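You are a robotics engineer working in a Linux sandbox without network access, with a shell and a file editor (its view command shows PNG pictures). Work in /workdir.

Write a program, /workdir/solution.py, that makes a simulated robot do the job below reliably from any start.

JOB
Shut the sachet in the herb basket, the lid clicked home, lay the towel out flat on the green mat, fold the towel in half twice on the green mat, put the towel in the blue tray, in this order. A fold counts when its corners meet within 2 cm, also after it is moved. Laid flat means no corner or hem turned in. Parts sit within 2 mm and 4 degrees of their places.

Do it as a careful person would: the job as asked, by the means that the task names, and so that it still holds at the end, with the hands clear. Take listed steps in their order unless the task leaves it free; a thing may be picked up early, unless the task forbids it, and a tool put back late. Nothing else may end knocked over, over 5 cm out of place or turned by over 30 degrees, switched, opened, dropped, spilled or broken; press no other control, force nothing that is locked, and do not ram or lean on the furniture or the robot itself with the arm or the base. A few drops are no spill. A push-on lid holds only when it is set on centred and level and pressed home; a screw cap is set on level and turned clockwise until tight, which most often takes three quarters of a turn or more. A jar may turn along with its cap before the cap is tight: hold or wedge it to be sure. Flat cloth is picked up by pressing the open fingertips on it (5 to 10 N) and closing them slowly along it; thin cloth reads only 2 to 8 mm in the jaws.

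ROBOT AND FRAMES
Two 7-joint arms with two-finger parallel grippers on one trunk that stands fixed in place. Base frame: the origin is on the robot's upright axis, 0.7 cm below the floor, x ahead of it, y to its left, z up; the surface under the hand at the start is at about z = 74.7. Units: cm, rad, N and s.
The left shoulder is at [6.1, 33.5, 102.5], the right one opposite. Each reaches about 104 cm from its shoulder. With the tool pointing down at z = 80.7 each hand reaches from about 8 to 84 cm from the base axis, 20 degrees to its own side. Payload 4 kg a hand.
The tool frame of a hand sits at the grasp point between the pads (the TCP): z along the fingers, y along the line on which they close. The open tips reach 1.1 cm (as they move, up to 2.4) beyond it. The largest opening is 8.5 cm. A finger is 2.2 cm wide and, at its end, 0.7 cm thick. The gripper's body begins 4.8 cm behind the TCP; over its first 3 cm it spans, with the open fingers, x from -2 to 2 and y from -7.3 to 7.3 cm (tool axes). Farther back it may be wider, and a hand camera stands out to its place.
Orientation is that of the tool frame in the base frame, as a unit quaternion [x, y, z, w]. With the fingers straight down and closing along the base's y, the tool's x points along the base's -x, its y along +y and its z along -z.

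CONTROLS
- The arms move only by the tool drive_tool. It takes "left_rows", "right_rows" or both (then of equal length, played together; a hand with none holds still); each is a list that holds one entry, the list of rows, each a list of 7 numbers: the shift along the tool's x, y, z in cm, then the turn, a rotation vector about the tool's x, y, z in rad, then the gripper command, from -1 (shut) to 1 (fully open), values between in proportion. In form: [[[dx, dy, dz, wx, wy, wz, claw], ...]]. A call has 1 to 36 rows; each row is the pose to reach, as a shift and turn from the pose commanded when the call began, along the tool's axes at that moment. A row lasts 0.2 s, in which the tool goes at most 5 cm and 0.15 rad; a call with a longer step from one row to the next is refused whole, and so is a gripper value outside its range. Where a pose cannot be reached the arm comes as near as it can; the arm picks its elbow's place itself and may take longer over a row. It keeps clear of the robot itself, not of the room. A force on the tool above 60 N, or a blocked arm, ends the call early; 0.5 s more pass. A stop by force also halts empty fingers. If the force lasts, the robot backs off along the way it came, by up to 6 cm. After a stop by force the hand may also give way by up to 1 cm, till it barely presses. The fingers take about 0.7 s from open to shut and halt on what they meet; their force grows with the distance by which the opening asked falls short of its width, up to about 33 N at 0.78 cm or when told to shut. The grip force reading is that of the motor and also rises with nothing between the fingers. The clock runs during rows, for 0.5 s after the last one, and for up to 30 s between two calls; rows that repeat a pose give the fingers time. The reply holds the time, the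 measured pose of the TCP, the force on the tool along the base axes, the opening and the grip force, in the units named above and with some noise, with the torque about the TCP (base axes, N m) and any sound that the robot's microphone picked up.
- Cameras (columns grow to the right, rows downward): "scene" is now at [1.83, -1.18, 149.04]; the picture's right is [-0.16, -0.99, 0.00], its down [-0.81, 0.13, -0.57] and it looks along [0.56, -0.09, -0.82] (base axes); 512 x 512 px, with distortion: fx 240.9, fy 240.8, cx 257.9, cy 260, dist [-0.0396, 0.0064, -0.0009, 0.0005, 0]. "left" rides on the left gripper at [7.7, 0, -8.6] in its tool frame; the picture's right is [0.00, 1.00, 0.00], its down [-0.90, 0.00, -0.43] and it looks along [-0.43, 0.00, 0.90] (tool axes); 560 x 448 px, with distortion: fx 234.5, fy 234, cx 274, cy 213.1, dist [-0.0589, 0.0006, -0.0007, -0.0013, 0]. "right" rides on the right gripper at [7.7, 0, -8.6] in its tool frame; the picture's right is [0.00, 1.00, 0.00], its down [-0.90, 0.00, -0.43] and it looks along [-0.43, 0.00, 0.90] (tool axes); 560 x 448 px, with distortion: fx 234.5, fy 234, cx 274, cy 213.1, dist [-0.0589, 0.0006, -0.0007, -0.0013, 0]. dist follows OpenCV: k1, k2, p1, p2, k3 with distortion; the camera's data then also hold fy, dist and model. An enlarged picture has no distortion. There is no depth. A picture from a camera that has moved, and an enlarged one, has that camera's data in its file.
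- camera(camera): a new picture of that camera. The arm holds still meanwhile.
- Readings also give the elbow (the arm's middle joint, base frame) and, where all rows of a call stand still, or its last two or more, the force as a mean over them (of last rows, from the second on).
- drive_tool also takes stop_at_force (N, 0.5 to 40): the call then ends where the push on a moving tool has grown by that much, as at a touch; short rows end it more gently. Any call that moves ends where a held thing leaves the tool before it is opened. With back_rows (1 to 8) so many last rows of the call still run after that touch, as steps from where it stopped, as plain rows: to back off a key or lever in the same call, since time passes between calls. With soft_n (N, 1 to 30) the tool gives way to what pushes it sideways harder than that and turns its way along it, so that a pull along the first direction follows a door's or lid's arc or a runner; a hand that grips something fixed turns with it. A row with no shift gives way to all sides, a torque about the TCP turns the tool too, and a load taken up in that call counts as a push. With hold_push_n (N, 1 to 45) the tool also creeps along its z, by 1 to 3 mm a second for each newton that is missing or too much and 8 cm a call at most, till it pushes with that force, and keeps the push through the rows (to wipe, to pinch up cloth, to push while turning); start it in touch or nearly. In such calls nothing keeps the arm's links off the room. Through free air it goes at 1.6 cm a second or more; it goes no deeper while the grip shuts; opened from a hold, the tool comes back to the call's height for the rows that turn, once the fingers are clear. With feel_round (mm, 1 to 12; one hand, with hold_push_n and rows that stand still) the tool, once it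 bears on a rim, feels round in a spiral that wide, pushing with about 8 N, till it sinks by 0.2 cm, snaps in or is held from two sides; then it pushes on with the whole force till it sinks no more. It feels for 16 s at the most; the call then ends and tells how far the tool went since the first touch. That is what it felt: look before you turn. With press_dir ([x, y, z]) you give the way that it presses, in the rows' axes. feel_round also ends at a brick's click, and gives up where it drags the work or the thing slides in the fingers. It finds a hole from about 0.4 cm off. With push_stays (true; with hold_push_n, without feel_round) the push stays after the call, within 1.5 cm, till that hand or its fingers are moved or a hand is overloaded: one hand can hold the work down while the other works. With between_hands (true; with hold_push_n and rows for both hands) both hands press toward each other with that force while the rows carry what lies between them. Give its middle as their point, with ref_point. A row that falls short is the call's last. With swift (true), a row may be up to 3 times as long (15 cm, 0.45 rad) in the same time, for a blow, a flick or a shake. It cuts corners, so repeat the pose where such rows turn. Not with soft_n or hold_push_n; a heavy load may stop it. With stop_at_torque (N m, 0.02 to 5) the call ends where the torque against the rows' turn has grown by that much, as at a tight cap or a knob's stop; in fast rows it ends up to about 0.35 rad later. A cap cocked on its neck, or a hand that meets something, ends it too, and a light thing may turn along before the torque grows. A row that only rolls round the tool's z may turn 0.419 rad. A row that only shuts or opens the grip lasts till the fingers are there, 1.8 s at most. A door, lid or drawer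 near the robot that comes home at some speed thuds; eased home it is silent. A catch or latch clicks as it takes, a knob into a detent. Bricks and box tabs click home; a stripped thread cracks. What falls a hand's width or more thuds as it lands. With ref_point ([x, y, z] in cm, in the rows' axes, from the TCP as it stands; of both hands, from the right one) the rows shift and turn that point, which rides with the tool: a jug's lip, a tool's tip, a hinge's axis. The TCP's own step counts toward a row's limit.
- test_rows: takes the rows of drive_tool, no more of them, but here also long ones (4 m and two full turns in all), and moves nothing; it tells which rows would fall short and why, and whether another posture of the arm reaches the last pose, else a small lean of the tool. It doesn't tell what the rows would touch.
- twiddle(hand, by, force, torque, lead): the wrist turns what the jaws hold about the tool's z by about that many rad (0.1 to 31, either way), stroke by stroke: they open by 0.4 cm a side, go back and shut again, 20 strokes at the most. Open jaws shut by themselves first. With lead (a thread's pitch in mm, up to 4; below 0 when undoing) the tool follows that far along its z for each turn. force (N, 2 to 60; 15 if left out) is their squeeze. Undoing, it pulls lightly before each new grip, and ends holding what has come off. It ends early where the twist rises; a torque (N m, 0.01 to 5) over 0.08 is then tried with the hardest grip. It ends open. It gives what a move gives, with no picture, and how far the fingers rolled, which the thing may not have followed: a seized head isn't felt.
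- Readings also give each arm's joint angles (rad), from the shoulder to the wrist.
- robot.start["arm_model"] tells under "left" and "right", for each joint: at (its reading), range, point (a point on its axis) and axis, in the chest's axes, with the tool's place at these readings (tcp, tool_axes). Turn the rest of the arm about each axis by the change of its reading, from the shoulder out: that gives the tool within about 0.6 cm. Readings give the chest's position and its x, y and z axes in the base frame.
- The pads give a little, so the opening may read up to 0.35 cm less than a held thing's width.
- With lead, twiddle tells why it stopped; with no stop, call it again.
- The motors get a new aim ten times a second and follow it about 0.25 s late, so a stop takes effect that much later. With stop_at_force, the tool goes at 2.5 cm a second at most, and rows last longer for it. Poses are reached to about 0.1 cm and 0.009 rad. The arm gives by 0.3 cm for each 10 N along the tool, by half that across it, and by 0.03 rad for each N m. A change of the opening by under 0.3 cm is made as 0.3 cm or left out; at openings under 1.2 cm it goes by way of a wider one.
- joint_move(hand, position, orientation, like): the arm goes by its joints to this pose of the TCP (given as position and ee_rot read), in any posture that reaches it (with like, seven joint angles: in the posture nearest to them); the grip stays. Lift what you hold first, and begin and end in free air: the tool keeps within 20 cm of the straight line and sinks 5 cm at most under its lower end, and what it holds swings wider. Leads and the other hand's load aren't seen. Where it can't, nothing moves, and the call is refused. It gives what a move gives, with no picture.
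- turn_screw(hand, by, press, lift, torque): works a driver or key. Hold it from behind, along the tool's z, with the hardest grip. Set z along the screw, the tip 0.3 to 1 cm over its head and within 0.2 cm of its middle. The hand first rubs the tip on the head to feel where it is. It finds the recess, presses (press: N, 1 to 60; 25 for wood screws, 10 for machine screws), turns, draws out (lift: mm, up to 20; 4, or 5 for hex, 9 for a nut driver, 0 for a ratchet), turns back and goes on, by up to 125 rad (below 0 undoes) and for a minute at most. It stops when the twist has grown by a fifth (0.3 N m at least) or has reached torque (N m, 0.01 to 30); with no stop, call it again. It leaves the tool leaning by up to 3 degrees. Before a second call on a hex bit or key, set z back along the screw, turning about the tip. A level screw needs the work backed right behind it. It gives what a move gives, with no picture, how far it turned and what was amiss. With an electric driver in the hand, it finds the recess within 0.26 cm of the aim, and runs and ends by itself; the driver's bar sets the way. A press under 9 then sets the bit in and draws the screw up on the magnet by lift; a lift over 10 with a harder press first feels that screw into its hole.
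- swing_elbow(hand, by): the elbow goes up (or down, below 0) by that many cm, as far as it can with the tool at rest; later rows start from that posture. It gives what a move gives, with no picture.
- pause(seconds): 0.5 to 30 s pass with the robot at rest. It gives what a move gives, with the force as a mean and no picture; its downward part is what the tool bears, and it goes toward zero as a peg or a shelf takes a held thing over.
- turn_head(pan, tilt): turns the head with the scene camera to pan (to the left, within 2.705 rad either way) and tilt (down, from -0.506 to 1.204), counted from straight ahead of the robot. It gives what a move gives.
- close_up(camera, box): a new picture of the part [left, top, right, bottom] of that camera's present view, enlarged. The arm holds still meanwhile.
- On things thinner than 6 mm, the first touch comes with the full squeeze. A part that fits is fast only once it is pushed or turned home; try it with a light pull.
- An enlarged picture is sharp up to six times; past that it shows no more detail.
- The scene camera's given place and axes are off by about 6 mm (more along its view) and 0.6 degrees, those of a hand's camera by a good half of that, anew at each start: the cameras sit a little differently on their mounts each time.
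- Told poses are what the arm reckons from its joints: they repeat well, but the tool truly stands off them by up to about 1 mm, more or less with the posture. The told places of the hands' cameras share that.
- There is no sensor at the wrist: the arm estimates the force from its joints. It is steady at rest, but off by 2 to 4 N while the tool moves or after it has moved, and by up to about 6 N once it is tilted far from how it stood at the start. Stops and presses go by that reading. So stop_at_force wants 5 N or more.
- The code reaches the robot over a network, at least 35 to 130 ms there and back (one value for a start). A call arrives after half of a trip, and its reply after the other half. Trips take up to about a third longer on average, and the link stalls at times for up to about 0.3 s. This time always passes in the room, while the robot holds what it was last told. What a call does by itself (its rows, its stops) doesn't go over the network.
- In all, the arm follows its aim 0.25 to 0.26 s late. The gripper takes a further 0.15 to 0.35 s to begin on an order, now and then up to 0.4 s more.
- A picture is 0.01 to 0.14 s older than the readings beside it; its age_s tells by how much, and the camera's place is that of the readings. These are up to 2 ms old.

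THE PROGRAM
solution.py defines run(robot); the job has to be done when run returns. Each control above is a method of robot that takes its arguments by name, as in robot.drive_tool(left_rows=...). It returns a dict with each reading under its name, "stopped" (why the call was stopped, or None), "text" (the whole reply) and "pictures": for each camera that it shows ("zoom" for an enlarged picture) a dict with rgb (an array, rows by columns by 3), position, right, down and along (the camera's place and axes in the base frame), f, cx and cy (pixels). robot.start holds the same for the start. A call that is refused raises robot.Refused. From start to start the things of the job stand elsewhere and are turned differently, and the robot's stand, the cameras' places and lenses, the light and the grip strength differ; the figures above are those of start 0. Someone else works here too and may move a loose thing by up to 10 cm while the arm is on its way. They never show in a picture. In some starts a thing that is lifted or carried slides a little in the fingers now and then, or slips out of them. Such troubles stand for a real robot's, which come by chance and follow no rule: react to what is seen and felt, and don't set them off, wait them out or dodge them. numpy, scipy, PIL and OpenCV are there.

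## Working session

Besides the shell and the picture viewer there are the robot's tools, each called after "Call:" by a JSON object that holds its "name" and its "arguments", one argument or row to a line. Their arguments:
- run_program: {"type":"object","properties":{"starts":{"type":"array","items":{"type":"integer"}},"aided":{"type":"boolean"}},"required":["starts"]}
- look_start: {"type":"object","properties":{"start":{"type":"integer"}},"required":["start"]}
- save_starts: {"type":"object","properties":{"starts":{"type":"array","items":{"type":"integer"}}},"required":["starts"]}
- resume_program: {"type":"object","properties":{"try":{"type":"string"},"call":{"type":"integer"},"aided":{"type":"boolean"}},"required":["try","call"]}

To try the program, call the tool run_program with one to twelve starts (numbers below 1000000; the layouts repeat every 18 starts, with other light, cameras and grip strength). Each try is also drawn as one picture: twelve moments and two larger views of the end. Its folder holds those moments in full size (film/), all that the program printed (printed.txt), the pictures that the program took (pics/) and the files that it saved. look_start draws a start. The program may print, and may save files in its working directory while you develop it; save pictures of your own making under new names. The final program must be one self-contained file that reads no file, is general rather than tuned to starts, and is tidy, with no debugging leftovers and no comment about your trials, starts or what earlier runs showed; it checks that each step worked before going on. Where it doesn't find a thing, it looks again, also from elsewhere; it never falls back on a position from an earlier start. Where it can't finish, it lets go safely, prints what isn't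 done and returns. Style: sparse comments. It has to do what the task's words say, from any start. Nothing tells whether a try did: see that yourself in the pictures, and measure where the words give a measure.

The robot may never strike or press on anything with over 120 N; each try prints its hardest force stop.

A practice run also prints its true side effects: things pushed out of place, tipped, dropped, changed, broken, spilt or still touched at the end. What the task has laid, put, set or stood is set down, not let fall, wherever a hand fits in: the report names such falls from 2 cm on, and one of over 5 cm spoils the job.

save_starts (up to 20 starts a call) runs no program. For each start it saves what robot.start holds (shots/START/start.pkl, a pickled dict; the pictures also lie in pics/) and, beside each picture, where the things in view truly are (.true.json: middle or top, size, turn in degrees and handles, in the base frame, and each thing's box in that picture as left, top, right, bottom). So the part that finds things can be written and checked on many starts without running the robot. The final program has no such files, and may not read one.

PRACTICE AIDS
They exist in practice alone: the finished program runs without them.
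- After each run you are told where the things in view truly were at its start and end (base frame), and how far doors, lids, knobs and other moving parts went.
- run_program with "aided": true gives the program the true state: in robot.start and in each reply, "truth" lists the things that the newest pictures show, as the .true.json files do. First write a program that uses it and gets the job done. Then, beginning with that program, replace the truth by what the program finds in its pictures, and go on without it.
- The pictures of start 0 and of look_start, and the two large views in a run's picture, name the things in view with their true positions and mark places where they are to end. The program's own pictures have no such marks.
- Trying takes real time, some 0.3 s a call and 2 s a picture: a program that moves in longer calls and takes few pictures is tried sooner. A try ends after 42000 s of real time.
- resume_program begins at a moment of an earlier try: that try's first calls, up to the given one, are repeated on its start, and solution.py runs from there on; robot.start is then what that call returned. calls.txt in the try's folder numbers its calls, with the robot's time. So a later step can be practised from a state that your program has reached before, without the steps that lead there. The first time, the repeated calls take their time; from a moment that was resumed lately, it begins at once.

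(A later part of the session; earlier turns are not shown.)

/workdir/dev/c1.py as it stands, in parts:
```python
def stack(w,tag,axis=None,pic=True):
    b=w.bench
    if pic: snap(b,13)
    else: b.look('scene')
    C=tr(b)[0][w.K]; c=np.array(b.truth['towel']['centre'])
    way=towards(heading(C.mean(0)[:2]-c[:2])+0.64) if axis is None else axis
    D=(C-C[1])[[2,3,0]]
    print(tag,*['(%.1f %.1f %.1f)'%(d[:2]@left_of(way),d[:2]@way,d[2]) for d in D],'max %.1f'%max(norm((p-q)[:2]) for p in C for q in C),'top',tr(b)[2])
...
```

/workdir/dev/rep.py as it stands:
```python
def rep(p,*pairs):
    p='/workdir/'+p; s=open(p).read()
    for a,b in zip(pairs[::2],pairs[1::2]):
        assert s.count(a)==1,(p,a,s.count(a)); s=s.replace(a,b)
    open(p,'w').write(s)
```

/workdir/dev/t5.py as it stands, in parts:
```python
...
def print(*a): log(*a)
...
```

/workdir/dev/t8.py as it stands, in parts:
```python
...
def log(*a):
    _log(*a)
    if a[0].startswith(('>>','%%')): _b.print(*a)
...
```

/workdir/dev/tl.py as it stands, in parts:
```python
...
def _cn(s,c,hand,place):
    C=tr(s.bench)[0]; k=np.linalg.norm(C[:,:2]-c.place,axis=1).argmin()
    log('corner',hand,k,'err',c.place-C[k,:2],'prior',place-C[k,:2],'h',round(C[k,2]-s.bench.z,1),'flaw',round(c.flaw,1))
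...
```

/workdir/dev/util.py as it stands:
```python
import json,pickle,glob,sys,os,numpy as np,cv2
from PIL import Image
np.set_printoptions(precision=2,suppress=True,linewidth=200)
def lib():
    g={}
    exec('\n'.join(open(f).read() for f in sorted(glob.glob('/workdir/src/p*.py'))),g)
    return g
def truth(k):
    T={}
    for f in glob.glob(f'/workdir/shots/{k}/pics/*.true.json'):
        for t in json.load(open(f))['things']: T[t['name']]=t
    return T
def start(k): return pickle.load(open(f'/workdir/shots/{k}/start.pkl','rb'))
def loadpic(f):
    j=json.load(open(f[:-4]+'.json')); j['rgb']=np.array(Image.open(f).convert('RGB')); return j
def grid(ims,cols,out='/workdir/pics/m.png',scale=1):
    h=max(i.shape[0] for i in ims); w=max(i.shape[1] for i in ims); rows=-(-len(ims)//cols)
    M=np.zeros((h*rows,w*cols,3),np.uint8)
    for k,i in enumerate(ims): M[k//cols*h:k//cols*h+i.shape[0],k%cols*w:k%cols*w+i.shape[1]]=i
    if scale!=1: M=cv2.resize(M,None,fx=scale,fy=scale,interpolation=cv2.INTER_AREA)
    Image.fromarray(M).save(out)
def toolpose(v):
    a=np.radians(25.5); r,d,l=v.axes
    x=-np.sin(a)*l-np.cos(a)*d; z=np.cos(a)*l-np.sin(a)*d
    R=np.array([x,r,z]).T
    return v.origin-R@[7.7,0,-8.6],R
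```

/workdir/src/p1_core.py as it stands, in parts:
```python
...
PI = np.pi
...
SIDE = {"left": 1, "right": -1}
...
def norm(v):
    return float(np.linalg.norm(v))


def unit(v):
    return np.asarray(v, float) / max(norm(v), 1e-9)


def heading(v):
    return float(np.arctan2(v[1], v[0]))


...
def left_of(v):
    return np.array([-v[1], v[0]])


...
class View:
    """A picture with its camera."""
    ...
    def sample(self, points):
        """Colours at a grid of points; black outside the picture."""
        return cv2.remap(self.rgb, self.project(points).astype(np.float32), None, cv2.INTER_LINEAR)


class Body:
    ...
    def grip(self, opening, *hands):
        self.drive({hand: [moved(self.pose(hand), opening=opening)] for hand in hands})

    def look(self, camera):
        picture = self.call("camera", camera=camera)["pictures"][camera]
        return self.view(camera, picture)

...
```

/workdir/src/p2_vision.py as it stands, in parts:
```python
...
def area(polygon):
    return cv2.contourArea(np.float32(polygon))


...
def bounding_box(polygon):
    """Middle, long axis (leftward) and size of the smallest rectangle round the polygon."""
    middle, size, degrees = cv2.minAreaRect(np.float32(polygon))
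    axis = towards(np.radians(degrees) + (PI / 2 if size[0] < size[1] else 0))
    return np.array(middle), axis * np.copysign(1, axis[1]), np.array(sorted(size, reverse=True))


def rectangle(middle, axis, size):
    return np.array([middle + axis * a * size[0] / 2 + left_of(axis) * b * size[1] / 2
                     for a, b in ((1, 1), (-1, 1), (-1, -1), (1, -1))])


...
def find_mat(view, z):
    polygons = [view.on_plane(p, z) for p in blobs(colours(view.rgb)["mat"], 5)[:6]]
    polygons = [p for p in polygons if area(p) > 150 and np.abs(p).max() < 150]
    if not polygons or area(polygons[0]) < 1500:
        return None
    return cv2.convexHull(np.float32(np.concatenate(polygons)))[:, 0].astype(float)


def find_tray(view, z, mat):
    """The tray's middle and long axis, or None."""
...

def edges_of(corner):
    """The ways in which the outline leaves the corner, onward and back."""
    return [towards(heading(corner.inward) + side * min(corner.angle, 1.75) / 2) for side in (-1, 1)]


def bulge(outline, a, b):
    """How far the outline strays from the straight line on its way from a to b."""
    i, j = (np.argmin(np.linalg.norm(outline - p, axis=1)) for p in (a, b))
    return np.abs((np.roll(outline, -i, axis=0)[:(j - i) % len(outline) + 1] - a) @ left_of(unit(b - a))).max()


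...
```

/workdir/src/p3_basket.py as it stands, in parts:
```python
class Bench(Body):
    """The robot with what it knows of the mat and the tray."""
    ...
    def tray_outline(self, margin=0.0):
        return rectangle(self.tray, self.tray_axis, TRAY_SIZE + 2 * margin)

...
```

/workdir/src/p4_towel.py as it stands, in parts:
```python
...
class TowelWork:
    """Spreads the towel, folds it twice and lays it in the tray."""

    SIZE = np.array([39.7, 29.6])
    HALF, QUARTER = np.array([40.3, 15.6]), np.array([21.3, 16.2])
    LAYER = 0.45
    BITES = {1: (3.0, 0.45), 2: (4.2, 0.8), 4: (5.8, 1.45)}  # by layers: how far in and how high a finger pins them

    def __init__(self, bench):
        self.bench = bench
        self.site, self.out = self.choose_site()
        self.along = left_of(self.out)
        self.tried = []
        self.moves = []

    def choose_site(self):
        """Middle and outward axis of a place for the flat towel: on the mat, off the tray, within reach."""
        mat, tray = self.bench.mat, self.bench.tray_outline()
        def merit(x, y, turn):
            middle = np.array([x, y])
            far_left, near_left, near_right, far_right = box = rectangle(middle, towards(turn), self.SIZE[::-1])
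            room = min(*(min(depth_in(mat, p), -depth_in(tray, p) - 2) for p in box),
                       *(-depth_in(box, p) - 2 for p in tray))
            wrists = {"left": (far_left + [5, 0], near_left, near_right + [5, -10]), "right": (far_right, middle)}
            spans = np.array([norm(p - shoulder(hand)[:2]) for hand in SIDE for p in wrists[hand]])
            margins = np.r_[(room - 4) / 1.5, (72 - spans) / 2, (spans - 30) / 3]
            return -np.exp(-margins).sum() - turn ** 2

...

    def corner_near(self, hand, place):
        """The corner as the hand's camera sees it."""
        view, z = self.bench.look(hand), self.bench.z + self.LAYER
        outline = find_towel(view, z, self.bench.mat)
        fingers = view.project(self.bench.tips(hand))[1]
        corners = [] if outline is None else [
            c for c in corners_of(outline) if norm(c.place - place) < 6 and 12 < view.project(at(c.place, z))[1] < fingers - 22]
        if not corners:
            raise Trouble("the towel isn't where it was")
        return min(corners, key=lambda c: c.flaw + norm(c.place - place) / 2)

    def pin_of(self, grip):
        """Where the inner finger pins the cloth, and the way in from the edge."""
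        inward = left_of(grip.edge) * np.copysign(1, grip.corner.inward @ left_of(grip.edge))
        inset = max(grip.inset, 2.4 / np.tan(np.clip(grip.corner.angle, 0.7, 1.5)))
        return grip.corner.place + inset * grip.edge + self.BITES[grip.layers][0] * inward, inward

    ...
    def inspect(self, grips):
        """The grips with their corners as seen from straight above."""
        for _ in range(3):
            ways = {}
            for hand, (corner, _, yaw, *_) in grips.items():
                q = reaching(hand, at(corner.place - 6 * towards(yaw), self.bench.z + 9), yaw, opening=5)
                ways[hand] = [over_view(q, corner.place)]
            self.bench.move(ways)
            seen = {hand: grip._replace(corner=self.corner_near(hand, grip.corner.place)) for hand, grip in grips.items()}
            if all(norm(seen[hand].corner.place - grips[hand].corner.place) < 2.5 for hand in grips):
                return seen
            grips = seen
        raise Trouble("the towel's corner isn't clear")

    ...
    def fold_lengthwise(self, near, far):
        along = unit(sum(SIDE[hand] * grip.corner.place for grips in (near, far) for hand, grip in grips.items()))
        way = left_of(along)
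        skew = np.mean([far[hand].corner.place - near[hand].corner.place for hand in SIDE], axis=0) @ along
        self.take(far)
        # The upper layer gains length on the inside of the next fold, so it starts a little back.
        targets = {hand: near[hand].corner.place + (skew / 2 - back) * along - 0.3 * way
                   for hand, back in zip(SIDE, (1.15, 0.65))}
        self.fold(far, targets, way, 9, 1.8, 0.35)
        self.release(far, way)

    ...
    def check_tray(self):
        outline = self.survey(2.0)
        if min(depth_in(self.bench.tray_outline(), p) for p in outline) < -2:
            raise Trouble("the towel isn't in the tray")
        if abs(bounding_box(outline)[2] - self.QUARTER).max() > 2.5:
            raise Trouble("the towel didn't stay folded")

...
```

```bash
cd /workdir && cat src/p3_basket.py; cat dev/mk.sh dev/tl.py dev/t1.py dev/sum.sh dev/corr.py dev/reach.py dev/rep.py
```

```text
class Bench(Body):
    """The robot with what it knows of the mat and the tray."""

    def __init__(self, robot):
        super().__init__(robot)
        self.z = 74.5  # a guess until the mat has been felt
        self.mat = self.tray = self.tray_axis = self.basket = None
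        self.postures = {}

    def rest_pose(self, hand):
        return pose([33, 50 * SIDE[hand], 104], 0.3 * SIDE[hand])

    def park(self, *hands):
        ways = {}
        for hand in hands or SIDE:
            now, rest = self.pose(hand), self.rest_pose(hand)
            if norm(now[:3] - rest[:3]) > 2:
                rise = max(0.0, self.z + 15 - now[2])
                ways[hand] = [reaching(hand, self.tips(hand) + UP * rise, now[3], now[4:6], now[6]), rest]
        if ways:
            with contextlib.suppress(Trouble):
                self.move(ways)
        for hand in ways:
            if abs(self.joints(hand) - self.postures.get(hand, 0)).max() > 0.6:
                self.home(hand)

    def home(self, hand):
        q = self.rest_pose(hand)
        self.call("joint_move", hand=hand, position=q[:3].tolist(), like=[-0.5 * SIDE[hand], 0.2, 0, 1.7, 0, 1.2, 0],
                  orientation=Rotation.from_matrix(tool_axes(q)).as_quat().tolist())
        self.postures.setdefault(hand, self.joints(hand))

    def scene_views(self, target):
        """The head camera's view, then others turned about the target."""
        yield self.look("scene")
        for pan in (0, 0.3, -0.3):
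            self.call("turn_head", pan=heading(target) + pan, tilt=0.96)
            yield self.look("scene")

    def find_bench(self):
        for view in self.scene_views((60, -10)):
            self.mat = find_mat(view, self.z)
            tray = None if self.mat is None else find_tray(view, self.z, self.mat)
            if tray is not None:
                self.tray, self.tray_axis = tray
                return view
        raise Trouble("the mat and the tray are not to be seen")

    def tray_outline(self, margin=0.0):
        return rectangle(self.tray, self.tray_axis, TRAY_SIZE + 2 * margin)

    def ground(self, p):
        return self.z + TRAY_FLOOR * (depth_in(self.tray_outline(), p) > 0)

    def inspect_tray(self, hand):
        """Takes a closer look at the tray and at the shut basket in it."""
        self.find_bench()
        yaw = heading(outward(hand, self.tray))
        q = reaching(hand, at(self.tray, self.z + 36), yaw, opening=WIDE)
        self.go(hand, q)
        view = self.look(hand)
        self.tray, self.tray_axis = find_tray(view, self.z, self.mat) or (self.tray, self.tray_axis)
        lid = find_part(view, "lid", self.z + TRAY_FLOOR + LID_SEAT, self.basket, 12, 0.5)
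        self.basket = self.basket if lid is None else lid

    def bare_spot(self, hand, view):
        xs, ys = np.arange(15, 95.0), np.arange(-70, 70.0)
        grid = np.stack([*np.meshgrid(xs, ys), np.full((len(ys), len(xs)), self.z)], -1)
        bare = cv2.remap(np.uint8(colours(view.rgb)["mat"]), np.float32(view.project(grid)), None, cv2.INTER_NEAREST)
        room = ndimage.distance_transform_edt(np.pad(cv2.medianBlur(bare, 3), 1))[1:-1, 1:-1]
        away = np.linalg.norm(grid[..., :2] - shoulder(hand)[:2], axis=-1)
        score = np.where((away > 35) & (away < 76), np.minimum(room, 10) - away / 30, -9)
        return grid.reshape(-1, 3)[np.argmax(score), :2]

    def calibrate(self, hand):
        """Feels the mat's height and finds how the hand's camera sits on its mount."""
        spot = self.bare_spot(hand, self.find_bench())
        yaw = heading(outward(hand, spot))
        lean = least_lean(hand, [at(spot, self.z), at(spot, self.z + 12)], yaw)
        self.go(hand, *(tips_at(at(spot, self.z + h), yaw, lean) for h in (12, 2.5)))
        if not self.go(hand, tips_at(at(spot, self.z - 3.5), yaw, lean), step=0.25, stop_at_force=7):
            raise Trouble("the mat wasn't felt")
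        self.z = self.tips(hand)[2] - 1.1 * np.sin(norm(lean))
        above = moved(self.pose(hand), UP * 1.0, opening=WIDE)
        self.drive({hand: [moved(above, opening=0), above]})
        fingers = self.position(hand) + finger_outline(self.opening(hand)) @ self.axes(hand).T
        around = fingers + np.array(list(itertools.product((-0.8, 0.8), repeat=3)))[:, None]
        offset = camera_offset(self.zoom(hand, self.look(hand), around.reshape(-1, 3)), fingers)
        if offset is None:
            raise Trouble("the fingertips weren't made out")
        self.mount_error[hand] = self.axes(hand).T @ offset

    def get_ready(self):
        for hand in SIDE:
            persist(lambda: self.home(hand), lambda: self.home(OTHER[hand]), 2)
        for hand in SIDE:
            persist(lambda: self.calibrate(hand), self.park, 3)
            self.park(hand)


class BasketWork:
    """The right hand puts the sachet into the basket and presses the lid on."""

    HAND = "right"
    GRIPS = {"sachet": (2.2, 3.15), "lid": (1.45, 1.6)}  # the fingertips' height over the foot, the width held

    def __init__(self, bench):
        self.bench = bench
        self.floor = bench.z + TRAY_FLOOR
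        self.places = {}
        self.yaw, self.lean = 0.0, np.zeros(2)
        self.view = self.put_back = None

    def over(self, xy, height, opening):
        return tips_at(at(xy, self.floor + height), self.yaw, self.lean, opening)

    def overviews(self):
        bench, hand = self.bench, self.HAND
        bench.park()
        view = bench.find_bench()
        yield bench.zoom("scene", view, [at(p, bench.z + 2) for p in bench.tray_outline(7)])
        for turn in (0, 1.2, -1.2):
            yaw = heading(outward(hand, bench.tray)) + turn
            bench.go(hand, reaching(hand, at(bench.tray, bench.z + 28), yaw, opening=WIDE))
            yield bench.look(hand)

    def survey(self, *names):
        for view in self.overviews():
            for name in set(names) - set(self.places):
                foot = find_part(view, name, self.floor, self.bench.tray, 32, 0.5)
                if foot is not None:
                    self.places[name] = foot
            if set(names) <= set(self.places):
                break
        else:
            raise Trouble("not found: " + ", ".join(set(names) - set(self.places)))
        middle = np.mean(list(self.places.values()), axis=0)[:2]
        ahead = heading(outward(self.HAND, middle))
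        self.yaw = ahead + np.clip(wrap(heading(middle - self.bench.tray) - ahead), -1.8, 1.8)
        self.lean = least_lean(self.HAND, [p + UP * h for p in self.places.values() for h in (1, 10)], self.yaw)

    def inspect(self, name, height=9.0, opening=WIDE):
        """Looks down on a part from close by, following it if it has been moved."""
        aim = self.places.pop(name)
        for _ in range(3):
            self.bench.go(self.HAND, over_view(self.over(aim, height, opening), aim))
            self.view = self.bench.look(self.HAND)
            foot = find_part(self.view, name, self.floor, aim, 14, 0.2, any_height=True)
            if foot is None:
                break
            if norm(foot[:2] - aim[:2]) < 1.6:
                self.places[name] = foot
                return foot
            aim = foot
        raise Trouble(f"the {name} isn't where it was")

    def locate(self, name):
        if name in self.places:
            with contextlib.suppress(Trouble):
                return self.inspect(name)
        self.survey(name)
        return self.inspect(name)

    def take(self, name):
        bench, hand = self.bench, self.HAND
        height, width = self.GRIPS[name]
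        foot = self.locate(name)
        level = bench.ground(foot) - self.floor
        if name == "lid" and foot[2] > self.floor + 2.5:
            level = LID_SEAT + 0.5
        grasp = moved(self.over(foot, level + height, width), opening=width + 2.2)
        bench.go(hand, moved(grasp, UP * 5), moved(grasp, UP * 2))
        if bench.go(hand, grasp, step=0.5, stop_at_force=10) and bench.position(hand)[2] > grasp[2] + 0.5:
            raise Trouble(f"the fingers met something on their way to the {name}")
        self.put_back = grasp
        bench.grip(0, hand)
        if abs(bench.opening(hand) - width) > 0.6:
            raise Trouble(f"the {name} isn't in the fingers")
        bench.go(hand, self.over(foot, height + max(BASKET_HEIGHT + 0.4, level + 1.5), 0), step=2.5)

    def bring_over_basket(self, name):
        height = self.GRIPS[name][0] + BASKET_HEIGHT
        basket = self.inspect("basket", height + 0.6, 0)
        self.bench.go(self.HAND, self.over(basket - 4.5 * at(towards(self.yaw), 0), height + 1.2, 0),
                      self.over(basket, height + 1.2, 0), step=2.5)
        return basket

    def sachet_is_in(self):
        basket = self.locate("basket")
        u, v = self.view.project([at(basket[:2] + p, self.floor + 3.6) for p in COMPASS]).astype(int).T
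        return colours(self.view.rgb)["olive"][v, u].mean() > 0.6

    def insert_sachet(self):
        bench, hand = self.bench, self.HAND
        if self.sachet_is_in():
            return
        self.take("sachet")
        low = self.over(self.bring_over_basket("sachet"), BASKET_HEIGHT + 0.05, 0)
        if bench.go(hand, low, step=0.4, stop_at_force=7) and bench.position(hand)[2] > low[2] + 1.2:
            raise Trouble("the sachet didn't go into the basket")
        self.let_go(5.0)
        if not self.sachet_is_in():
            raise Trouble("the sachet isn't in the basket")

    def shut_lid(self):
        bench, hand = self.bench, self.HAND
        if "basket" not in self.places:
            self.locate("basket")
        self.take("lid")
        home = self.over(self.bring_over_basket("lid"), LID_SEAT + self.GRIPS["lid"][0], 0)
        bench.go(hand, moved(home, -UP * 0.8), step=0.25, stop_at_force=7)
        presses = [{"hold_push_n": 22}, {"hold_push_n": 35, "feel_round": 4}, {"hold_push_n": 45}]
        on_rim = bench.position(hand)[2] > home[2] + 0.45
        for press in presses[int(on_rim):]:
            if bench.heard("snap", "click") or bench.opening(hand) < 1:
                break
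            bench.drive({hand: [bench.pose(hand)] * 8}, press_dir=(-bench.axes(hand)[2]).tolist(), **press)
        if not bench.heard("snap", "click"):
            raise Trouble("the lid didn't click")
        bench.basket = self.places["basket"]
        with contextlib.suppress(Trouble):
            self.let_go(4.0)

    def let_go(self, opening):
        bench, hand = self.bench, self.HAND
        self.put_back = None
        bench.grip(opening, hand)
        bench.go(hand, self.over(bench.tips(hand), 9, opening))

    def recover(self):
        """Lifts the hand and sets a held part back where it stood."""
        bench, hand = self.bench, self.HAND
        bench.go(hand, moved(bench.pose(hand), UP * max(0.0, self.floor + 8 - bench.tips(hand)[2])))
        if self.put_back is not None and bench.asked[hand] == 0 and bench.opening(hand) > 1.0:
            place = moved(self.put_back, opening=0)
            bench.go(hand, moved(place, UP * (bench.position(hand)[2] - place[2])))
            bench.go(hand, place, step=0.5, stop_at_force=7)
            self.let_go(bench.opening(hand) + 2)

    def run(self):
        with contextlib.suppress(Trouble):
            self.survey("sachet", "basket", "lid")
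        persist(self.insert_sachet, self.recover, 6)
        persist(self.shut_lid, self.recover, 6)
#!/bin/bash
cd /workdir; cat src/p*.py dev/hooks.py "$@" dev/tail.py > solution.py; python3 dev/lint.py; date
def tr(b):
    t=b.truth['towel']; return np.array(t['own_corners']),t['lies_open'],round(t['top_z']-b.z,1)
def around(cls,name,before=None,after=None):
    f=getattr(cls,name)
    def g(s,*a,**k):
        if before: before(s,*a,**k)
        r=f(s,*a,**k)
        if after: after(s,r,*a,**k)
        return r
    setattr(cls,name,g)
def snap(b,r=16,c=None):
    v=b.look('scene'); c=b.truth['towel']['centre'] if c is None else c
    b.zoom('scene',v,[np.add(c,d) for d in itertools.product((-r,r),(-r,r),(0,))])
def _take(s,grips):
    C=tr(s.bench)[0][:,:2]; o=[]
    for h,(c,*_) in grips.items():
        d=np.linalg.norm(C-c.place,axis=1); o.append(f'{h[0]}:c{d.argmin()}+{d.min():.1f}')
    if not s.stage: log('>> take',*o)
def _took(s,r,grips):
    if s.stage: log('>> o',*[s.bench.opening(h) for h in grips])
    if s.stage=='T' and DETAIL: detail(s,'grip',grips)
def detail(s,tag,hands):
    b=s.bench; snap(b,9 if len(hands)==1 else 22,np.mean([b.tips(h) for h in hands],axis=0)); C=tr(b)[0][s.K]
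    log('%%',s.stage,tag,*[fm(s,C[k]-C[1]) for k in (2,3,0)],'tips',*[fm(s,b.tips(h)-C[1]) for h in hands],*[b.opening(h) for h in hands])
DETAIL=True
TowelWork.stage=None
around(TowelWork,'take',_take,_took)
def _rel(s,hands,away):
    if s.stage and DETAIL: detail(s,'held',hands)
around(TowelWork,'release',_rel)
def _flat(w,o):
    w.stage=None; C,op,top=tr(w.bench)
    log('>> open',op,'top',top,'area',round(area(o)/1175,2),'true',np.linalg.norm(C-np.roll(C,1,0),axis=1))
around(TowelWork,'flat_edges',_flat)
def _cn(s,c,hand,place):
    C=tr(s.bench)[0]; k=np.linalg.norm(C[:,:2]-c.place,axis=1).argmin()
    log('corner',hand,k,'err',c.place-C[k,:2],'prior',place-C[k,:2],'h',round(C[k,2]-s.bench.z,1),'flaw',round(c.flaw,1))
around(TowelWork,'corner_near',None,_cn)
def order(w):
    C=tr(w.bench)[0][:,:2]; m=C.mean(0)
    return [int(np.argmax((C-m)@(w.along*a+w.out*o))) for a,o in ((1,-1),(-1,-1),(-1,1),(1,1))]
def fm(w,d): return '(%.1f %.1f %.1f)'%(d[:2]@w.out,-d[:2]@w.along,d[2])
def rel(w,o,*a):
    if not w.stage: return
    C=tr(w.bench)[0][w.K]
    if w.stage=='T' and hasattr(w,'turn'): C=C@Rotation.from_rotvec([0,0,w.turn]).as_matrix()
    s=fm(w,C[3]-C[0])+fm(w,C[2]-C[1]) if w.stage=='F1' else ''.join(fm(w,C[k]-C[1]) for k in (2,3,0))+' max %.1f'%max(norm((a-b)[:2]) for a in C for b in C)
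    log('>>',w.stage,s,'top',tr(w.bench)[2],bounding_box(o)[2].round(1))
around(TowelWork,'survey',None,rel)
def _f1(w,*a): w.K=order(w); w.stage='F1'; log('K',w.K)
around(TowelWork,'fold_lengthwise',_f1)
def _fc(w,r,size,h): w.stage='F2' if size[0]>30 else 'T'
around(TowelWork,'folded_corners',None,_fc)
def _carry(w,grips,ways,turn=0.0,lean=None): w.turn=turn
around(TowelWork,'carry',_carry)
def _tray(b,r,hand):
    t=b.truth['blue tray']; log('tray err',b.tray-(t.get('centre') or t.get('top'))[:2],b.basket[:2]-b.truth['herb basket']['centre'][:2])
around(Bench,'inspect_tray',None,_tray)
LIMIT=4000
def _rdy(b,r): log('z',round(b.z,2),b.mount_error['left'],b.mount_error['right'])
around(Bench,'get_ready',None,_rdy)
def _run(w): log('site',w.site,round(heading(w.out),1))
around(TowelWork,'run',_run)
DETAIL=False
def _sq(w,hand,corner,edge):
    w.bench.look('scene'); C=tr(w.bench)[0][w.K]; M=np.array([edge,-left_of(edge)]).T
    log('>> J',''.join('(%.1f %.1f)'%tuple((C[k]-C[1])[:2]@M) for k in (2,3,0)),'%.1f'%max(norm((a-b)[:2]) for a in C for b in C))
around(TowelWork,'square_up',_sq,lambda w,r,*a:_sq(w,*a))
#!/bin/bash
cd /workdir; r=${1:-$(ls runs | tail -1 | cut -c1-3)}
for d in $(ls -d runs/${r}_* | sort -t t -k3 -n); do echo -n "${d#*start}: "; grep -E '^>>|left the tool|^EXC|trying again' $d/log.txt | grep -v -E "ended early: stopped.*left the" | sed -E 's/>> open ([0-9.]+) top.*/[\1]/; s/>> take//; s/.*left the tool.*/SLIP/; s/.*the towel isn.t in the fingers.*/EMPTY/; s/.*the towel isn.t where it was.*/MOVED/; s/>> //; s/:c//g; s/\+[01]\.[0-9]//g' | tr '\n' ' ' | tr -s ' '; echo; done; date
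import re,glob,sys,numpy as np
np.set_printoptions(precision=2,suppress=True,linewidth=200)
rows=[]
for f in sorted(sum((glob.glob(f'runs/{r}_*/log.txt') for r in sys.argv[1:]),[])):
    F1=F2=None
    for l in open(f):
        v=[float(x) for x in re.findall(r'-?\d+\.\d*',l)]
        if l.startswith('>> F1') : F1=v[:6]; F2=None
        if l.startswith('>> F2') and F1 and F2 is None: F2=v[:10]; rows.append([f.split('/')[1],F1,F2,None])
        if l.startswith('>> T') and F2 and rows[-1][3] is None: rows[-1][3]=v[:10]
for n,a,b,t in rows:
    print(f'{n:12} L({a[0]:4} {a[1]:4}) R({a[3]:4} {a[4]:4}) | S({b[0]:4} {b[1]:4}) D({b[3]-b[6]:4.1f} {b[4]-b[7]:4.1f}) top({b[6]:4} {b[7]:4}) {b[9]}', '' if t is None else f'| S({t[0]:4} {t[1]:4}) D({t[3]-t[6]:4.1f} {t[4]-t[7]:4.1f}) top({t[6]:4} {t[7]:4}) {t[9]}')
import os
if os.environ.get('REG'):
    R=[r for r in rows if r[2][9]<2.2]
    A=np.array([[1,a[0],a[1],a[3],a[4]] for n,a,b,t in R])
    for name,y in dict(Dout=[b[3]-b[6] for n,a,b,t in R],Dal=[b[4]-b[7] for n,a,b,t in R],Sout=[b[0] for n,a,b,t in R],Sal=[b[1] for n,a,b,t in R],topo=[b[6] for n,a,b,t in R],topa=[b[7] for n,a,b,t in R]).items():
        x=np.linalg.lstsq(A,y,rcond=None)[0]; print(name,x,'sd',np.std(y).round(2),np.std(A@x-y).round(2),len(y))
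    print(A.mean(0),A.std(0))
import sys; sys.path.insert(0,'/workdir/dev')
from corn import *
class R: start={}
for s in range(18):
    d=sorted(glob.glob(f'runs/05[23]_start{s}'))[0]
    z=float(re.search(r'^z ([\d.]+)',open(d+'/log.txt').read(),re.M).group(1))
    sc=sorted(glob.glob(d+'/pics/*scene.png'))
    b=Bench(R); v=View(loadpic(sc[3])); b.mat=find_mat(v,z); b.tray,b.tray_axis=find_tray(v,z,b.mat); b.z=73.0
    w=TowelWork(b); o=[]
    for hand in SIDE:
        for e in (0,2):
            p=w.spot(14.8+e,19.8*SIDE[hand],0)[:2]; c=Corner(p,unit(-w.out-w.along*SIDE[hand]),1.57,0,None)
            g,room=w.best_grip(hand,c,-SIDE[hand]*w.along,0,1.9); P=w.sweep(hand,g)
            o.append('%s r%.2f l%.2f e%.2f y%.1f'%(hand[0],room,norm(P[0][4:6]),min(ease(hand,moved(P[0],UP*4)),ease(hand,P[-1])),g.yaw))
    print(s,w.site,round(heading(w.out),1),[round(depth_in(b.mat,w.spot(-14.8,19.8*k,0)),1) for k in (1,-1)],*o,sep=' | ')
def rep(p,*pairs):
    p='/workdir/'+p; s=open(p).read()
    for a,b in zip(pairs[::2],pairs[1::2]):
        assert s.count(a)==1,(p,a,s.count(a)); s=s.replace(a,b)
    open(p,'w').write(s)
```

```bash
cd /workdir && python3 dev/corr.py 052 053; cat dev/hooks.py dev/tail.py dev/corn.py
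```

```text
052_start0   L( 0.4  0.7) R( 1.2 -0.3) | S( 0.6 -0.4) D( 0.5  1.7) top(-0.2 -1.0) 1.7 | S( 0.9 -0.1) D( 0.9  1.9) top(-0.0 -1.0) 2.1
052_start1   L( 0.6  1.2) R( 1.2  0.4) | S( 1.0  0.4) D( 0.6  0.6) top(-0.1 -0.2) 1.3 | S( 0.9  0.9) D( 0.5  0.2) top(-0.5  0.4) 1.5
052_start10  L( 0.2  1.0) R( 1.7 -0.0) | S( 1.1 -0.1) D( 0.2  1.2) top(-0.0 -0.7) 1.3 | S( 0.9 -0.3) D( 0.4  0.9) top(-0.1 -0.0) 1.3
052_start11  L( 1.2  1.6) R( 2.5  0.1) | S( 2.6  0.2) D( 0.6  0.0) top(-0.3 -0.7) 3.0 | S( 3.1  0.5) D( 0.4 -0.2) top(-0.0  0.5) 3.1
052_start2   L( 1.4  1.4) R( 2.2  0.3) | S( 2.3  0.3) D( 0.7  0.7) top( 0.2 -0.4) 2.4 | S( 2.2  0.5) D( 1.7  0.5) top(-0.7  0.0) 3.0
052_start3   L( 1.6  1.0) R( 0.9  0.4) | S( 0.8  0.4) D( 0.7  1.6) top(-0.0 -0.3) 1.7 | S( 0.6 -0.2) D( 0.4  1.6) top( 0.0 -0.6) 1.7
052_start4   L( 0.8  0.8) R( 0.7  0.1) | S( 0.6  0.1) D( 0.3  1.3) top( 0.0 -0.8) 1.4 | S( 0.7  0.3) D( 0.6  1.6) top(-0.3 -0.0) 1.7
052_start5   L(-0.0  0.8) R( 1.0  0.4) | S( 0.7  0.4) D( 0.0  1.0) top(-0.0 -0.4) 1.1 | S( 0.8  0.9) D( 0.2  1.6) top(-0.2 -0.6) 1.8
052_start6   L( 1.0  1.5) R( 0.6  0.4) | S( 0.4  0.5) D( 0.4  1.2) top(-0.3  0.1) 1.3 | S( 0.3  0.2) D( 0.8  1.7) top(-0.7 -0.1) 1.8
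052_start7   L( 0.6  1.0) R( 1.5  0.3) | S( 1.5  0.3) D( 0.8  1.1) top(-0.1 -0.6) 1.9 | S( 1.8  0.8) D( 1.1  0.8) top(-0.4 -0.1) 2.3
052_start8   L( 1.0  1.0) R( 1.2 -0.4) | S( 1.3 -0.3) D( 0.5  0.9) top( 0.3 -0.6) 1.3 | S( 1.6  0.3) D( 0.6  0.4) top( 0.3 -0.0) 1.6
052_start9   L( 0.5  1.3) R( 1.6  0.1) | S( 0.9  0.2) D( 0.9  1.1) top(-0.3 -0.5) 1.4 | S( 1.1  0.4) D( 1.3  1.9) top(-0.5 -0.5) 2.2
053_start0   L(-0.3  1.0) R( 0.3  0.5) | S( 0.2  0.5) D(-0.6  0.9) top( 0.4  0.2) 1.1 | S( 0.8  1.0) D( 0.0  1.1) top(-0.2  0.2) 1.3
053_start11  L( 0.2  1.2) R( 1.1  0.9) | S( 0.2  0.9) D(-0.3  0.6) top(-0.2 -0.7) 1.6 | S( 0.3  1.0) D(-0.2  0.4) top(-0.5 -0.0) 1.4
053_start12  L( 0.6  1.4) R(-0.1  0.5) | S(-0.1  0.4) D(-0.3  1.1) top(-0.2  0.5) 1.7 | S(-0.2 -0.0) D(-0.4  1.0) top(-0.4  0.3) 1.5
053_start13  L(-0.3  0.9) R( 1.3  0.3) | S( 0.3  0.4) D(-0.5  0.9) top( 1.0 -0.0) 1.0 | S( 0.7  0.9) D(-0.3  0.8) top( 0.9  0.3) 1.3
053_start14  L(-0.1  1.4) R( 0.7  0.3) | S( 0.0  0.2) D(-0.3  0.5) top( 0.3  0.2) 0.7 | S( 0.3  0.7) D(-0.5  0.1) top( 0.5  0.7) 0.8
053_start15  L( 0.5  1.3) R( 0.2  0.6) | S( 0.0  0.5) D(-0.2  1.3) top(-0.0 -0.1) 1.3 | S( 0.1 -0.0) D(-0.3  1.3) top( 0.0 -0.2) 1.4
053_start16  L( 0.3  0.9) R( 0.0  0.2) | S( 0.0  0.2) D(-0.3  1.4) top( 0.0  0.1) 1.5 | S( 0.4  0.4) D( 0.0  2.0) top(-0.0 -0.3) 2.0
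053_start17  L(-0.2  1.0) R( 0.2 -0.0) | S( 0.1  0.1) D(-0.3  1.0) top(-0.0 -0.2) 1.1 | S( 0.9  0.9) D( 0.0  1.2) top( 0.2  0.2) 1.4
053_start2   L(-0.1  1.3) R(-0.3  0.4) | S(-0.3  0.4) D(-0.3  0.8) top( 0.4  0.1) 0.9 | S(-0.2  1.3) D( 0.4  0.9) top(-0.3  0.2) 1.3
053_start4   L( 0.7  1.3) R(-0.2  0.1) | S(-0.2  0.2) D( 0.7  0.8) top(-0.0 -0.1) 1.1 | S( 0.2  1.3) D( 0.7  0.3) top(-0.3  0.4) 1.3
053_start7   L(-0.3  0.7) R( 0.5  0.0) | S( 0.5  0.0) D(-0.3  0.9) top( 0.5  0.3) 1.2 | S( 0.9  0.9) D(-0.1  0.9) top( 0.4  0.5) 1.4
053_start9   L(-0.8  0.7) R( 0.9  0.2) | S(-0.1  0.3) D(-0.6  1.5) top( 0.9 -0.1) 1.6 | S( 0.3  0.3) D(-0.1  1.8) top( 0.5 -0.7) 1.7

# ---- dev hooks
import time as _time, traceback as _tb, builtins as _b
_T0=_time.time()
np.set_printoptions(precision=2,suppress=True,linewidth=200)
_LOG=open('log.txt','w',buffering=1)
def log(*a): _b.print(*a,file=_LOG)
def print(*a): _b.print(*a); log(*a)
_call=Body.call
Body.n=0; Body.truth={}; VERBOSE=False; LIMIT=1800
def call(s,control,**k):
    s.n+=1
    if _time.time()-_T0>LIMIT: raise TimeoutError
    if control=='joint_move': log('home',k['hand'],s.joints(k['hand']))
    out=_call(s,control,**k)
    if out.get('truth'): s.truth={**s.truth,**{t['name']:t for t in out['truth']}}
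    if control not in('camera','close_up'):
        l=s.state
        hs=[h for h in SIDE if h+'_rows' in k or k.get('hand')==h]
        extra=[x.replace("the force on the tool changed by as much as was asked","FORCE").split("; the commanded")[0][:170] for x in l['text'].split('\n') if x and not x.startswith(('left_','right_','time','chest','head','left joints','right joints','truth'))]
        (print if VERBOSE or any('FORCE' not in e for e in extra) else log)(f"#{s.n} t={l['time']:.1f}", *[f"| {h[0].upper()} {l[h+'_position']} F{l.get(h+'_mean force') or l[h+'_wrist_force']} o={l[h+'_opening']} g={l[h+'_gripper_force']}" for h in hs], *extra)
    else:
        t={t['name']:t for t in out.get('truth') or []}.get('towel')
        log(f"#{s.n} {control} {k['camera']}", (t['own_corners'],t['lies_open'],t['top_z']) if t else '')
    return out
Body.call=call

_run=run
def run(robot):
    try: _run(robot)
    except Exception as e:
        print('EXC',repr(e),[(f.name,f.lineno) for f in _tb.extract_tb(e.__traceback__)][-5:])
    print('real',round(_time.time()-_T0))
import sys; sys.path.insert(0,'/workdir/dev')
from util import *
import re,ast
g=lib(); globals().update({k:v for k,v in g.items() if k[0]!='_'})
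def runlog(f):
    d=os.path.dirname(os.path.dirname(f)); L=open(d+'/log.txt').read()
    return d,L
def truth_for(f):
    d,L=runlog(f)
    pics=sorted((p for p in glob.glob(d+'/pics/*.png') if '/000_' not in p),key=lambda p:int(os.path.basename(p).split('_')[0]))
    lines=[l for l in L.split('\n') if re.match(r'#\d+ (camera|close_up)',l)]
    l=lines[pics.index(f)]
    z=float(re.search(r'^z ([\d.]+)',L,re.M).group(1))
    return z,(np.array(ast.literal_eval(l[l.index('('):])[0]) if '(' in l else None)
BIG=np.array([[10,-70],[110,-70],[110,70],[10,70.]])
def draw(f,span=56,px=6,h=0.4,at_=None):
    z,C=truth_for(f); v=View(loadpic(f))
    o=find_towel(v,z+h,BIG)
    c=(o.min(0)+o.max(0))/2 if at_ is None else at_
    n=int(span*px); u=(np.arange(n)-n/2)/px
    G=np.stack([c[0]-u[:,None]+0*u,c[1]-u[None]+0*u[:,None],np.full((n,n),z+h)],-1)
    im=v.sample(G).copy()
    P=lambda p:(int(round((c[1]-p[1])*px+n/2)),int(round((c[0]-p[0])*px+n/2)))
    cv2.polylines(im,[np.array([P(p) for p in o])],True,(255,255,255),1)
    for k in corners_of(o):
        cv2.line(im,P(k.place),P(k.place+k.inward*2),(0,0,255),1)
        cv2.putText(im,f'{k.flaw:.1f}',P(k.place-k.inward*2.5+[-0.5,1.5]),0,0.4,(255,255,0),1)
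    if C is not None:
        for p in C: cv2.circle(im,P(v.on_plane(v.project(p),z+h)),3,(0,255,255),1)
    cv2.putText(im,f.split('/')[-3][4:]+' '+f.split('/')[-1][:3],(2,10),0,0.4,(255,255,255),1)
    return im
if __name__=='__main__':
    grid([draw(f,float(sys.argv[2]),float(sys.argv[3])) for f in sys.argv[4:]],int(sys.argv[1]))
```

```bash
cd /workdir && cat > /tmp/e.py <<'EOF'
from rep import rep
rep('src/p2_vision.py',
'''def bulge(outline, a, b):''',
'''def outermost(outline, corner, edge):
    """The corner moved to where the outermost edges of its layers would meet."""
    axes = np.array([edge, way_in(corner, edge)])
    nearby = outline[np.linalg.norm(outline - corner.place, axis=1) < 3.5]
    return corner._replace(place=(nearby @ axes.T).min(axis=0) @ axes, inward=unit(axes.sum(axis=0)), angle=PI / 2)


def bulge(outline, a, b):''',
'''def edges_of(corner):''',
'''def way_in(corner, edge):
    return left_of(edge) * np.copysign(1, corner.inward @ left_of(edge))


def edges_of(corner):''')
rep('src/p4_towel.py',
'4: (5.8, 1.45)','4: (6.6, 1.45)',
'''        self.moves = []

    def choose_site''','''        self.moves = []
        self.rounds = 0

    def choose_site''',
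'(room - 4) / 1.5, (72 - spans) / 2,','(room - 3.5) / 1.5, (71 - spans) / 1.5,',
'''    def corner_near(self, hand, place):
        """The corner as the hand's camera sees it."""
        view, z = self.bench.look(hand), self.bench.z + self.LAYER
''','''    def corner_near(self, hand, grip):
        """The grip's corner as the hand's camera sees it."""
        view, z, place = self.bench.look(hand), self.bench.z + self.LAYER, grip.corner.place
''',
'''        return min(corners, key=lambda c: c.flaw + norm(c.place - place) / 2)
''','''        corner = min(corners, key=lambda c: c.flaw + norm(c.place - place) / 2)
        return corner if grip.layers == 1 else outermost(outline, corner, grip.edge)
''',
'''        inward = left_of(grip.edge) * np.copysign(1, grip.corner.inward @ left_of(grip.edge))
''','''        inward = way_in(grip.corner, grip.edge)
''',
'self.corner_near(hand, grip.corner.place)','self.corner_near(hand, grip)',
'''- 0.3 * way
                   for hand, back in zip(SIDE, (1.15, 0.65))}''','''- 0.5 * way
                   for hand, back in zip(SIDE, (1.25, 0.45))}''',
'''        if abs(bounding_box(outline)[2] - self.QUARTER).max() > 2.5:
''','''        size = bounding_box(outline)[2]
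        if abs(size - self.QUARTER).max() > 2.5 or area(outline) < 0.87 * size.prod():
''')
rep('dev/tl.py','def _cn(s,c,hand,place):\n','def _cn(s,c,hand,grip):\n    place=grip.corner.place\n')
EOF
PYTHONPATH=dev python3 /tmp/e.py; python3 dev/reach.py; cat dev/tg.py; python3 dev/tg.py 053
```

```text
0 | [53. 10.] | -0.1 | [10.7, 8.4] | l r0.06 l0.09 e0.24 y1.5 | l r0.06 l0.09 e0.14 y1.5 | r r0.04 l0.09 e0.25 y1.5 | r r0.04 l0.09 e0.15 y1.5
1 | [48. 20.] | -0.2 | [6.0, 5.9] | l r0.06 l0.09 e0.39 y1.4 | l r0.06 l0.09 e0.32 y1.4 | r r0.04 l0.09 e0.39 y1.4 | r r0.04 l0.09 e0.33 y1.4
2 | [52.  8.] | -0.1 | [10.1, 12.8] | l r0.06 l0.09 e0.27 y1.5 | l r0.06 l0.09 e0.18 y1.5 | r r0.05 l0.09 e0.31 y-1.7 | r r0.05 l0.09 e0.23 y-1.7
3 | [55. 10.] | -0.0 | [11.1, 6.2] | l r0.06 l0.09 e0.23 y1.6 | l r0.06 l0.09 e0.13 y1.6 | r r0.06 l0.18 e0.14 y-1.6 | r r0.06 l0.29 e0.06 y-1.6
4 | [54. 10.] | -0.2 | [2.5, 3.8] | l r0.06 l0.18 e0.10 y1.4 | l r-0.06 l0.12 e-0.07 y1.4 | r r0.04 l0.09 e0.32 y1.4 | r r0.04 l0.09 e0.25 y1.4
5 | [51.  2.] | -0.1 | [4.1, 4.4] | l r0.06 l0.09 e0.26 y1.5 | l r0.06 l0.09 e0.17 y1.5 | r r0.06 l0.09 e0.40 y-1.7 | r r0.06 l0.09 e0.34 y-1.7
6 | [53. 14.] | -0.1 | [4.7, 7.9] | l r0.06 l0.09 e0.25 y1.5 | l r0.06 l0.09 e0.15 y1.5 | r r0.04 l0.09 e0.18 y1.5 | r r0.04 l0.10 e0.12 y1.5
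7 | [53. 12.] | -0.1 | [9.1, 8.1] | l r0.06 l0.09 e0.24 y1.5 | l r0.06 l0.09 e0.15 y1.5 | r r0.04 l0.09 e0.22 y1.5 | r r0.04 l0.10 e0.16 y1.5
8 | [52.  4.] | -0.1 | [6.5, 7.2] | l r0.06 l0.09 e0.24 y1.5 | l r0.06 l0.09 e0.14 y1.5 | r r0.06 l0.09 e0.35 y-1.7 | r r0.06 l0.09 e0.28 y-1.7
9 | [52. 10.] | -0.1 | [11.2, 11.7] | l r0.06 l0.09 e0.28 y1.5 | l r0.06 l0.09 e0.19 y1.5 | r r0.04 l0.09 e0.29 y1.5 | r r0.04 l0.09 e0.20 y1.5
10 | [50. 22.] | -0.1 | [12.3, 3.3] | l r0.06 l0.09 e0.37 y1.5 | l r0.06 l0.09 e0.29 y1.5 | r r0.04 l0.09 e0.14 y1.5 | r r0.04 l0.12 e0.15 y1.5
11 | [51. 18.] | -0.1 | [5.2, 11.9] | l r0.06 l0.09 e0.33 y1.5 | l r0.06 l0.09 e0.26 y1.5 | r r0.04 l0.09 e0.19 y1.5 | r r0.04 l0.10 e0.15 y1.5
12 | [52. 12.] | -0.1 | [9.4, 13.4] | l r0.06 l0.09 e0.29 y1.5 | l r0.06 l0.09 e0.20 y1.5 | r r0.04 l0.09 e0.26 y1.5 | r r0.04 l0.09 e0.17 y1.5
13 | [54. 10.] | -0.0 | [9.9, 8.2] | l r0.06 l0.09 e0.27 y1.6 | l r0.06 l0.09 e0.18 y1.6 | r r0.06 l0.12 e0.13 y-1.6 | r r0.06 l0.22 e0.09 y-1.6
14 | [52. 16.] | -0.1 | [9.8, 9.4] | l r0.06 l0.09 e0.30 y1.5 | l r0.06 l0.09 e0.21 y1.5 | r r0.04 l0.09 e0.19 y1.5 | r r0.04 l0.10 e0.14 y1.5
15 | [51.  4.] | -0.1 | [8.2, 10.1] | l r0.06 l0.09 e0.28 y1.5 | l r0.06 l0.09 e0.19 y1.5 | r r0.06 l0.09 e0.39 y-1.7 | r r0.06 l0.09 e0.32 y-1.7
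16 | [54. 10.] | -0.0 | [10.7, 9.1] | l r0.06 l0.09 e0.27 y1.6 | l r0.06 l0.09 e0.18 y1.6 | r r0.06 l0.12 e0.13 y-1.6 | r r0.06 l0.22 e0.09 y-1.6
17 | [52.  8.] | -0.1 | [9.9, 9.3] | l r0.06 l0.09 e0.27 y1.5 | l r0.06 l0.09 e0.18 y1.5 | r r0.05 l0.09 e0.31 y-1.7 | r r0.05 l0.09 e0.23 y-1.7
import glob,re,sys
for f in sorted(sum((glob.glob(f'runs/{r}_*/log.txt') for r in sys.argv[1:]),[])):
    L=open(f).read().splitlines(); z=float([l for l in L if l.startswith('z ')][0].split()[1])
    for i,l in enumerate(L):
        if re.match(r'>> o [\d.]+$',l) and '| R' in L[i-1]:
            o=[]
            for m in L[i-3:i]+[x for x in L[i+1:i+8] if '| R' in x][:2]:
                v=[float(x) for x in re.findall(r'-?\d+\.\d+',m)]
                o.append(f'z{v[3]-z:5.2f} F{v[6]:4.1f} o{v[7]:.2f}' if len(o)<3 else f'o{v[7]:.2f}')
            T=[x for x in L[i:] if x.startswith('>> T')][:1]
            print(f.split('/')[1][:3],f.split('/')[1][9:].ljust(2),*o,'g',v[8],'stop' if 'FORCE' in L[i-3] else '----',T and T[0].split('max')[1][:4])
053 0  z 2.36 F 2.7 o7.07 z 2.96 F 1.9 o2.62 z 3.20 F 4.9 o1.52 o1.41 o1.29 g 23.4 stop  1.3
053 11 z 2.36 F 2.7 o7.05 z 2.92 F 3.9 o2.55 z 3.08 F 5.5 o1.45 o1.36 o1.28 g 20.4 stop  1.4
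053 12 z 2.40 F 0.9 o7.04 z 2.97 F 2.3 o2.55 z 3.24 F 5.4 o1.39 o1.33 o1.22 g 33.3 stop  1.5
053 13 z 2.39 F 0.8 o7.08 z 2.94 F 0.4 o2.57 z 3.21 F 3.5 o1.49 o1.37 o1.32 g 21.2 stop  1.3
053 14 z 2.41 F 1.9 o7.00 z 2.98 F 3.1 o2.59 z 3.28 F 6.2 o1.28 o1.21 o1.12 g 32.4 stop  0.8
053 15 z 2.39 F 3.3 o7.00 z 2.94 F 4.8 o2.57 z 3.12 F 7.1 o1.48 o1.39 o1.28 g 25.8 stop  1.4
053 16 z 2.29 F 7.5 o7.11 z 2.95 F 9.8 o2.55 z 3.02 F10.0 o1.53 o1.41 o1.29 g 22.1 ----  2.0
053 17 z 2.36 F 3.8 o7.10 z 2.91 F 5.3 o2.61 z 3.09 F 6.3 o1.56 o1.44 o1.33 g 15.9 stop  1.4
053 2  z 2.32 F 3.7 o7.08 z 2.96 F 3.2 o2.60 z 3.16 F 7.0 o1.56 o1.40 o1.36 g 18.4 stop  1.3
053 4  z 2.37 F 1.6 o7.08 z 2.95 F 4.4 o2.64 z 3.06 F 5.9 o1.49 o1.37 o1.32 g 19.4 stop  1.3
053 7  z 2.38 F 1.8 o7.04 z 2.97 F 3.1 o2.56 z 3.17 F 5.2 o1.48 o1.37 o1.28 g 23.1 stop  1.4
053 9  z 2.35 F 2.5 o7.03 z 2.96 F 2.3 o2.55 z 3.17 F 4.3 o1.43 o1.37 o1.23 g 25.3 stop  1.7
```

```bash
cd /workdir && cat > /tmp/s4.py <<'EOF'
import sys; sys.path.insert(0,'/workdir/dev')
from corn import *
class R: start={}
ims=[]
for s in (4,5,10,6):
    d=sorted(glob.glob(f'runs/05[23]_start{s}'))[0]
    z=float(re.search(r'^z ([\d.]+)',open(d+'/log.txt').read(),re.M).group(1))
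    sc=sorted(glob.glob(d+'/pics/*scene.png'))
    b=Bench(R); v=View(loadpic(sc[3])); b.mat=find_mat(v,z); b.tray,b.tray_axis=find_tray(v,z,b.mat); b.z=z
    w=TowelWork(b); px=4
    xs=np.arange(100,10,-1/px); ys=np.arange(70,-70,-1/px)
    G=np.stack([xs[:,None]+0*ys,ys[None]+0*xs[:,None],np.full((len(xs),len(ys)),z)],-1)
    im=v.sample(G).copy(); P=lambda p:(int((70-p[1])*px),int((100-p[0])*px))
    for poly,c in ((b.mat,(255,255,255)),(b.tray_outline(),(255,255,0)),(rectangle(w.site,w.along,w.SIZE),(255,0,0))):
        cv2.polylines(im,[np.array([P(p) for p in poly])],True,c,1)
    ims.append(im); print(s,z,w.site,heading(w.out))
grid(ims,2)
EOF
python3 /tmp/s4.py
```

```text
4 74.58 [54. 10.] -0.20000000000000007
5 74.48 [51.  2.] -0.10000000000000009
10 74.52 [50. 22.] -0.10000000000000009
6 74.33 [53. 14.] -0.10000000000000009
```

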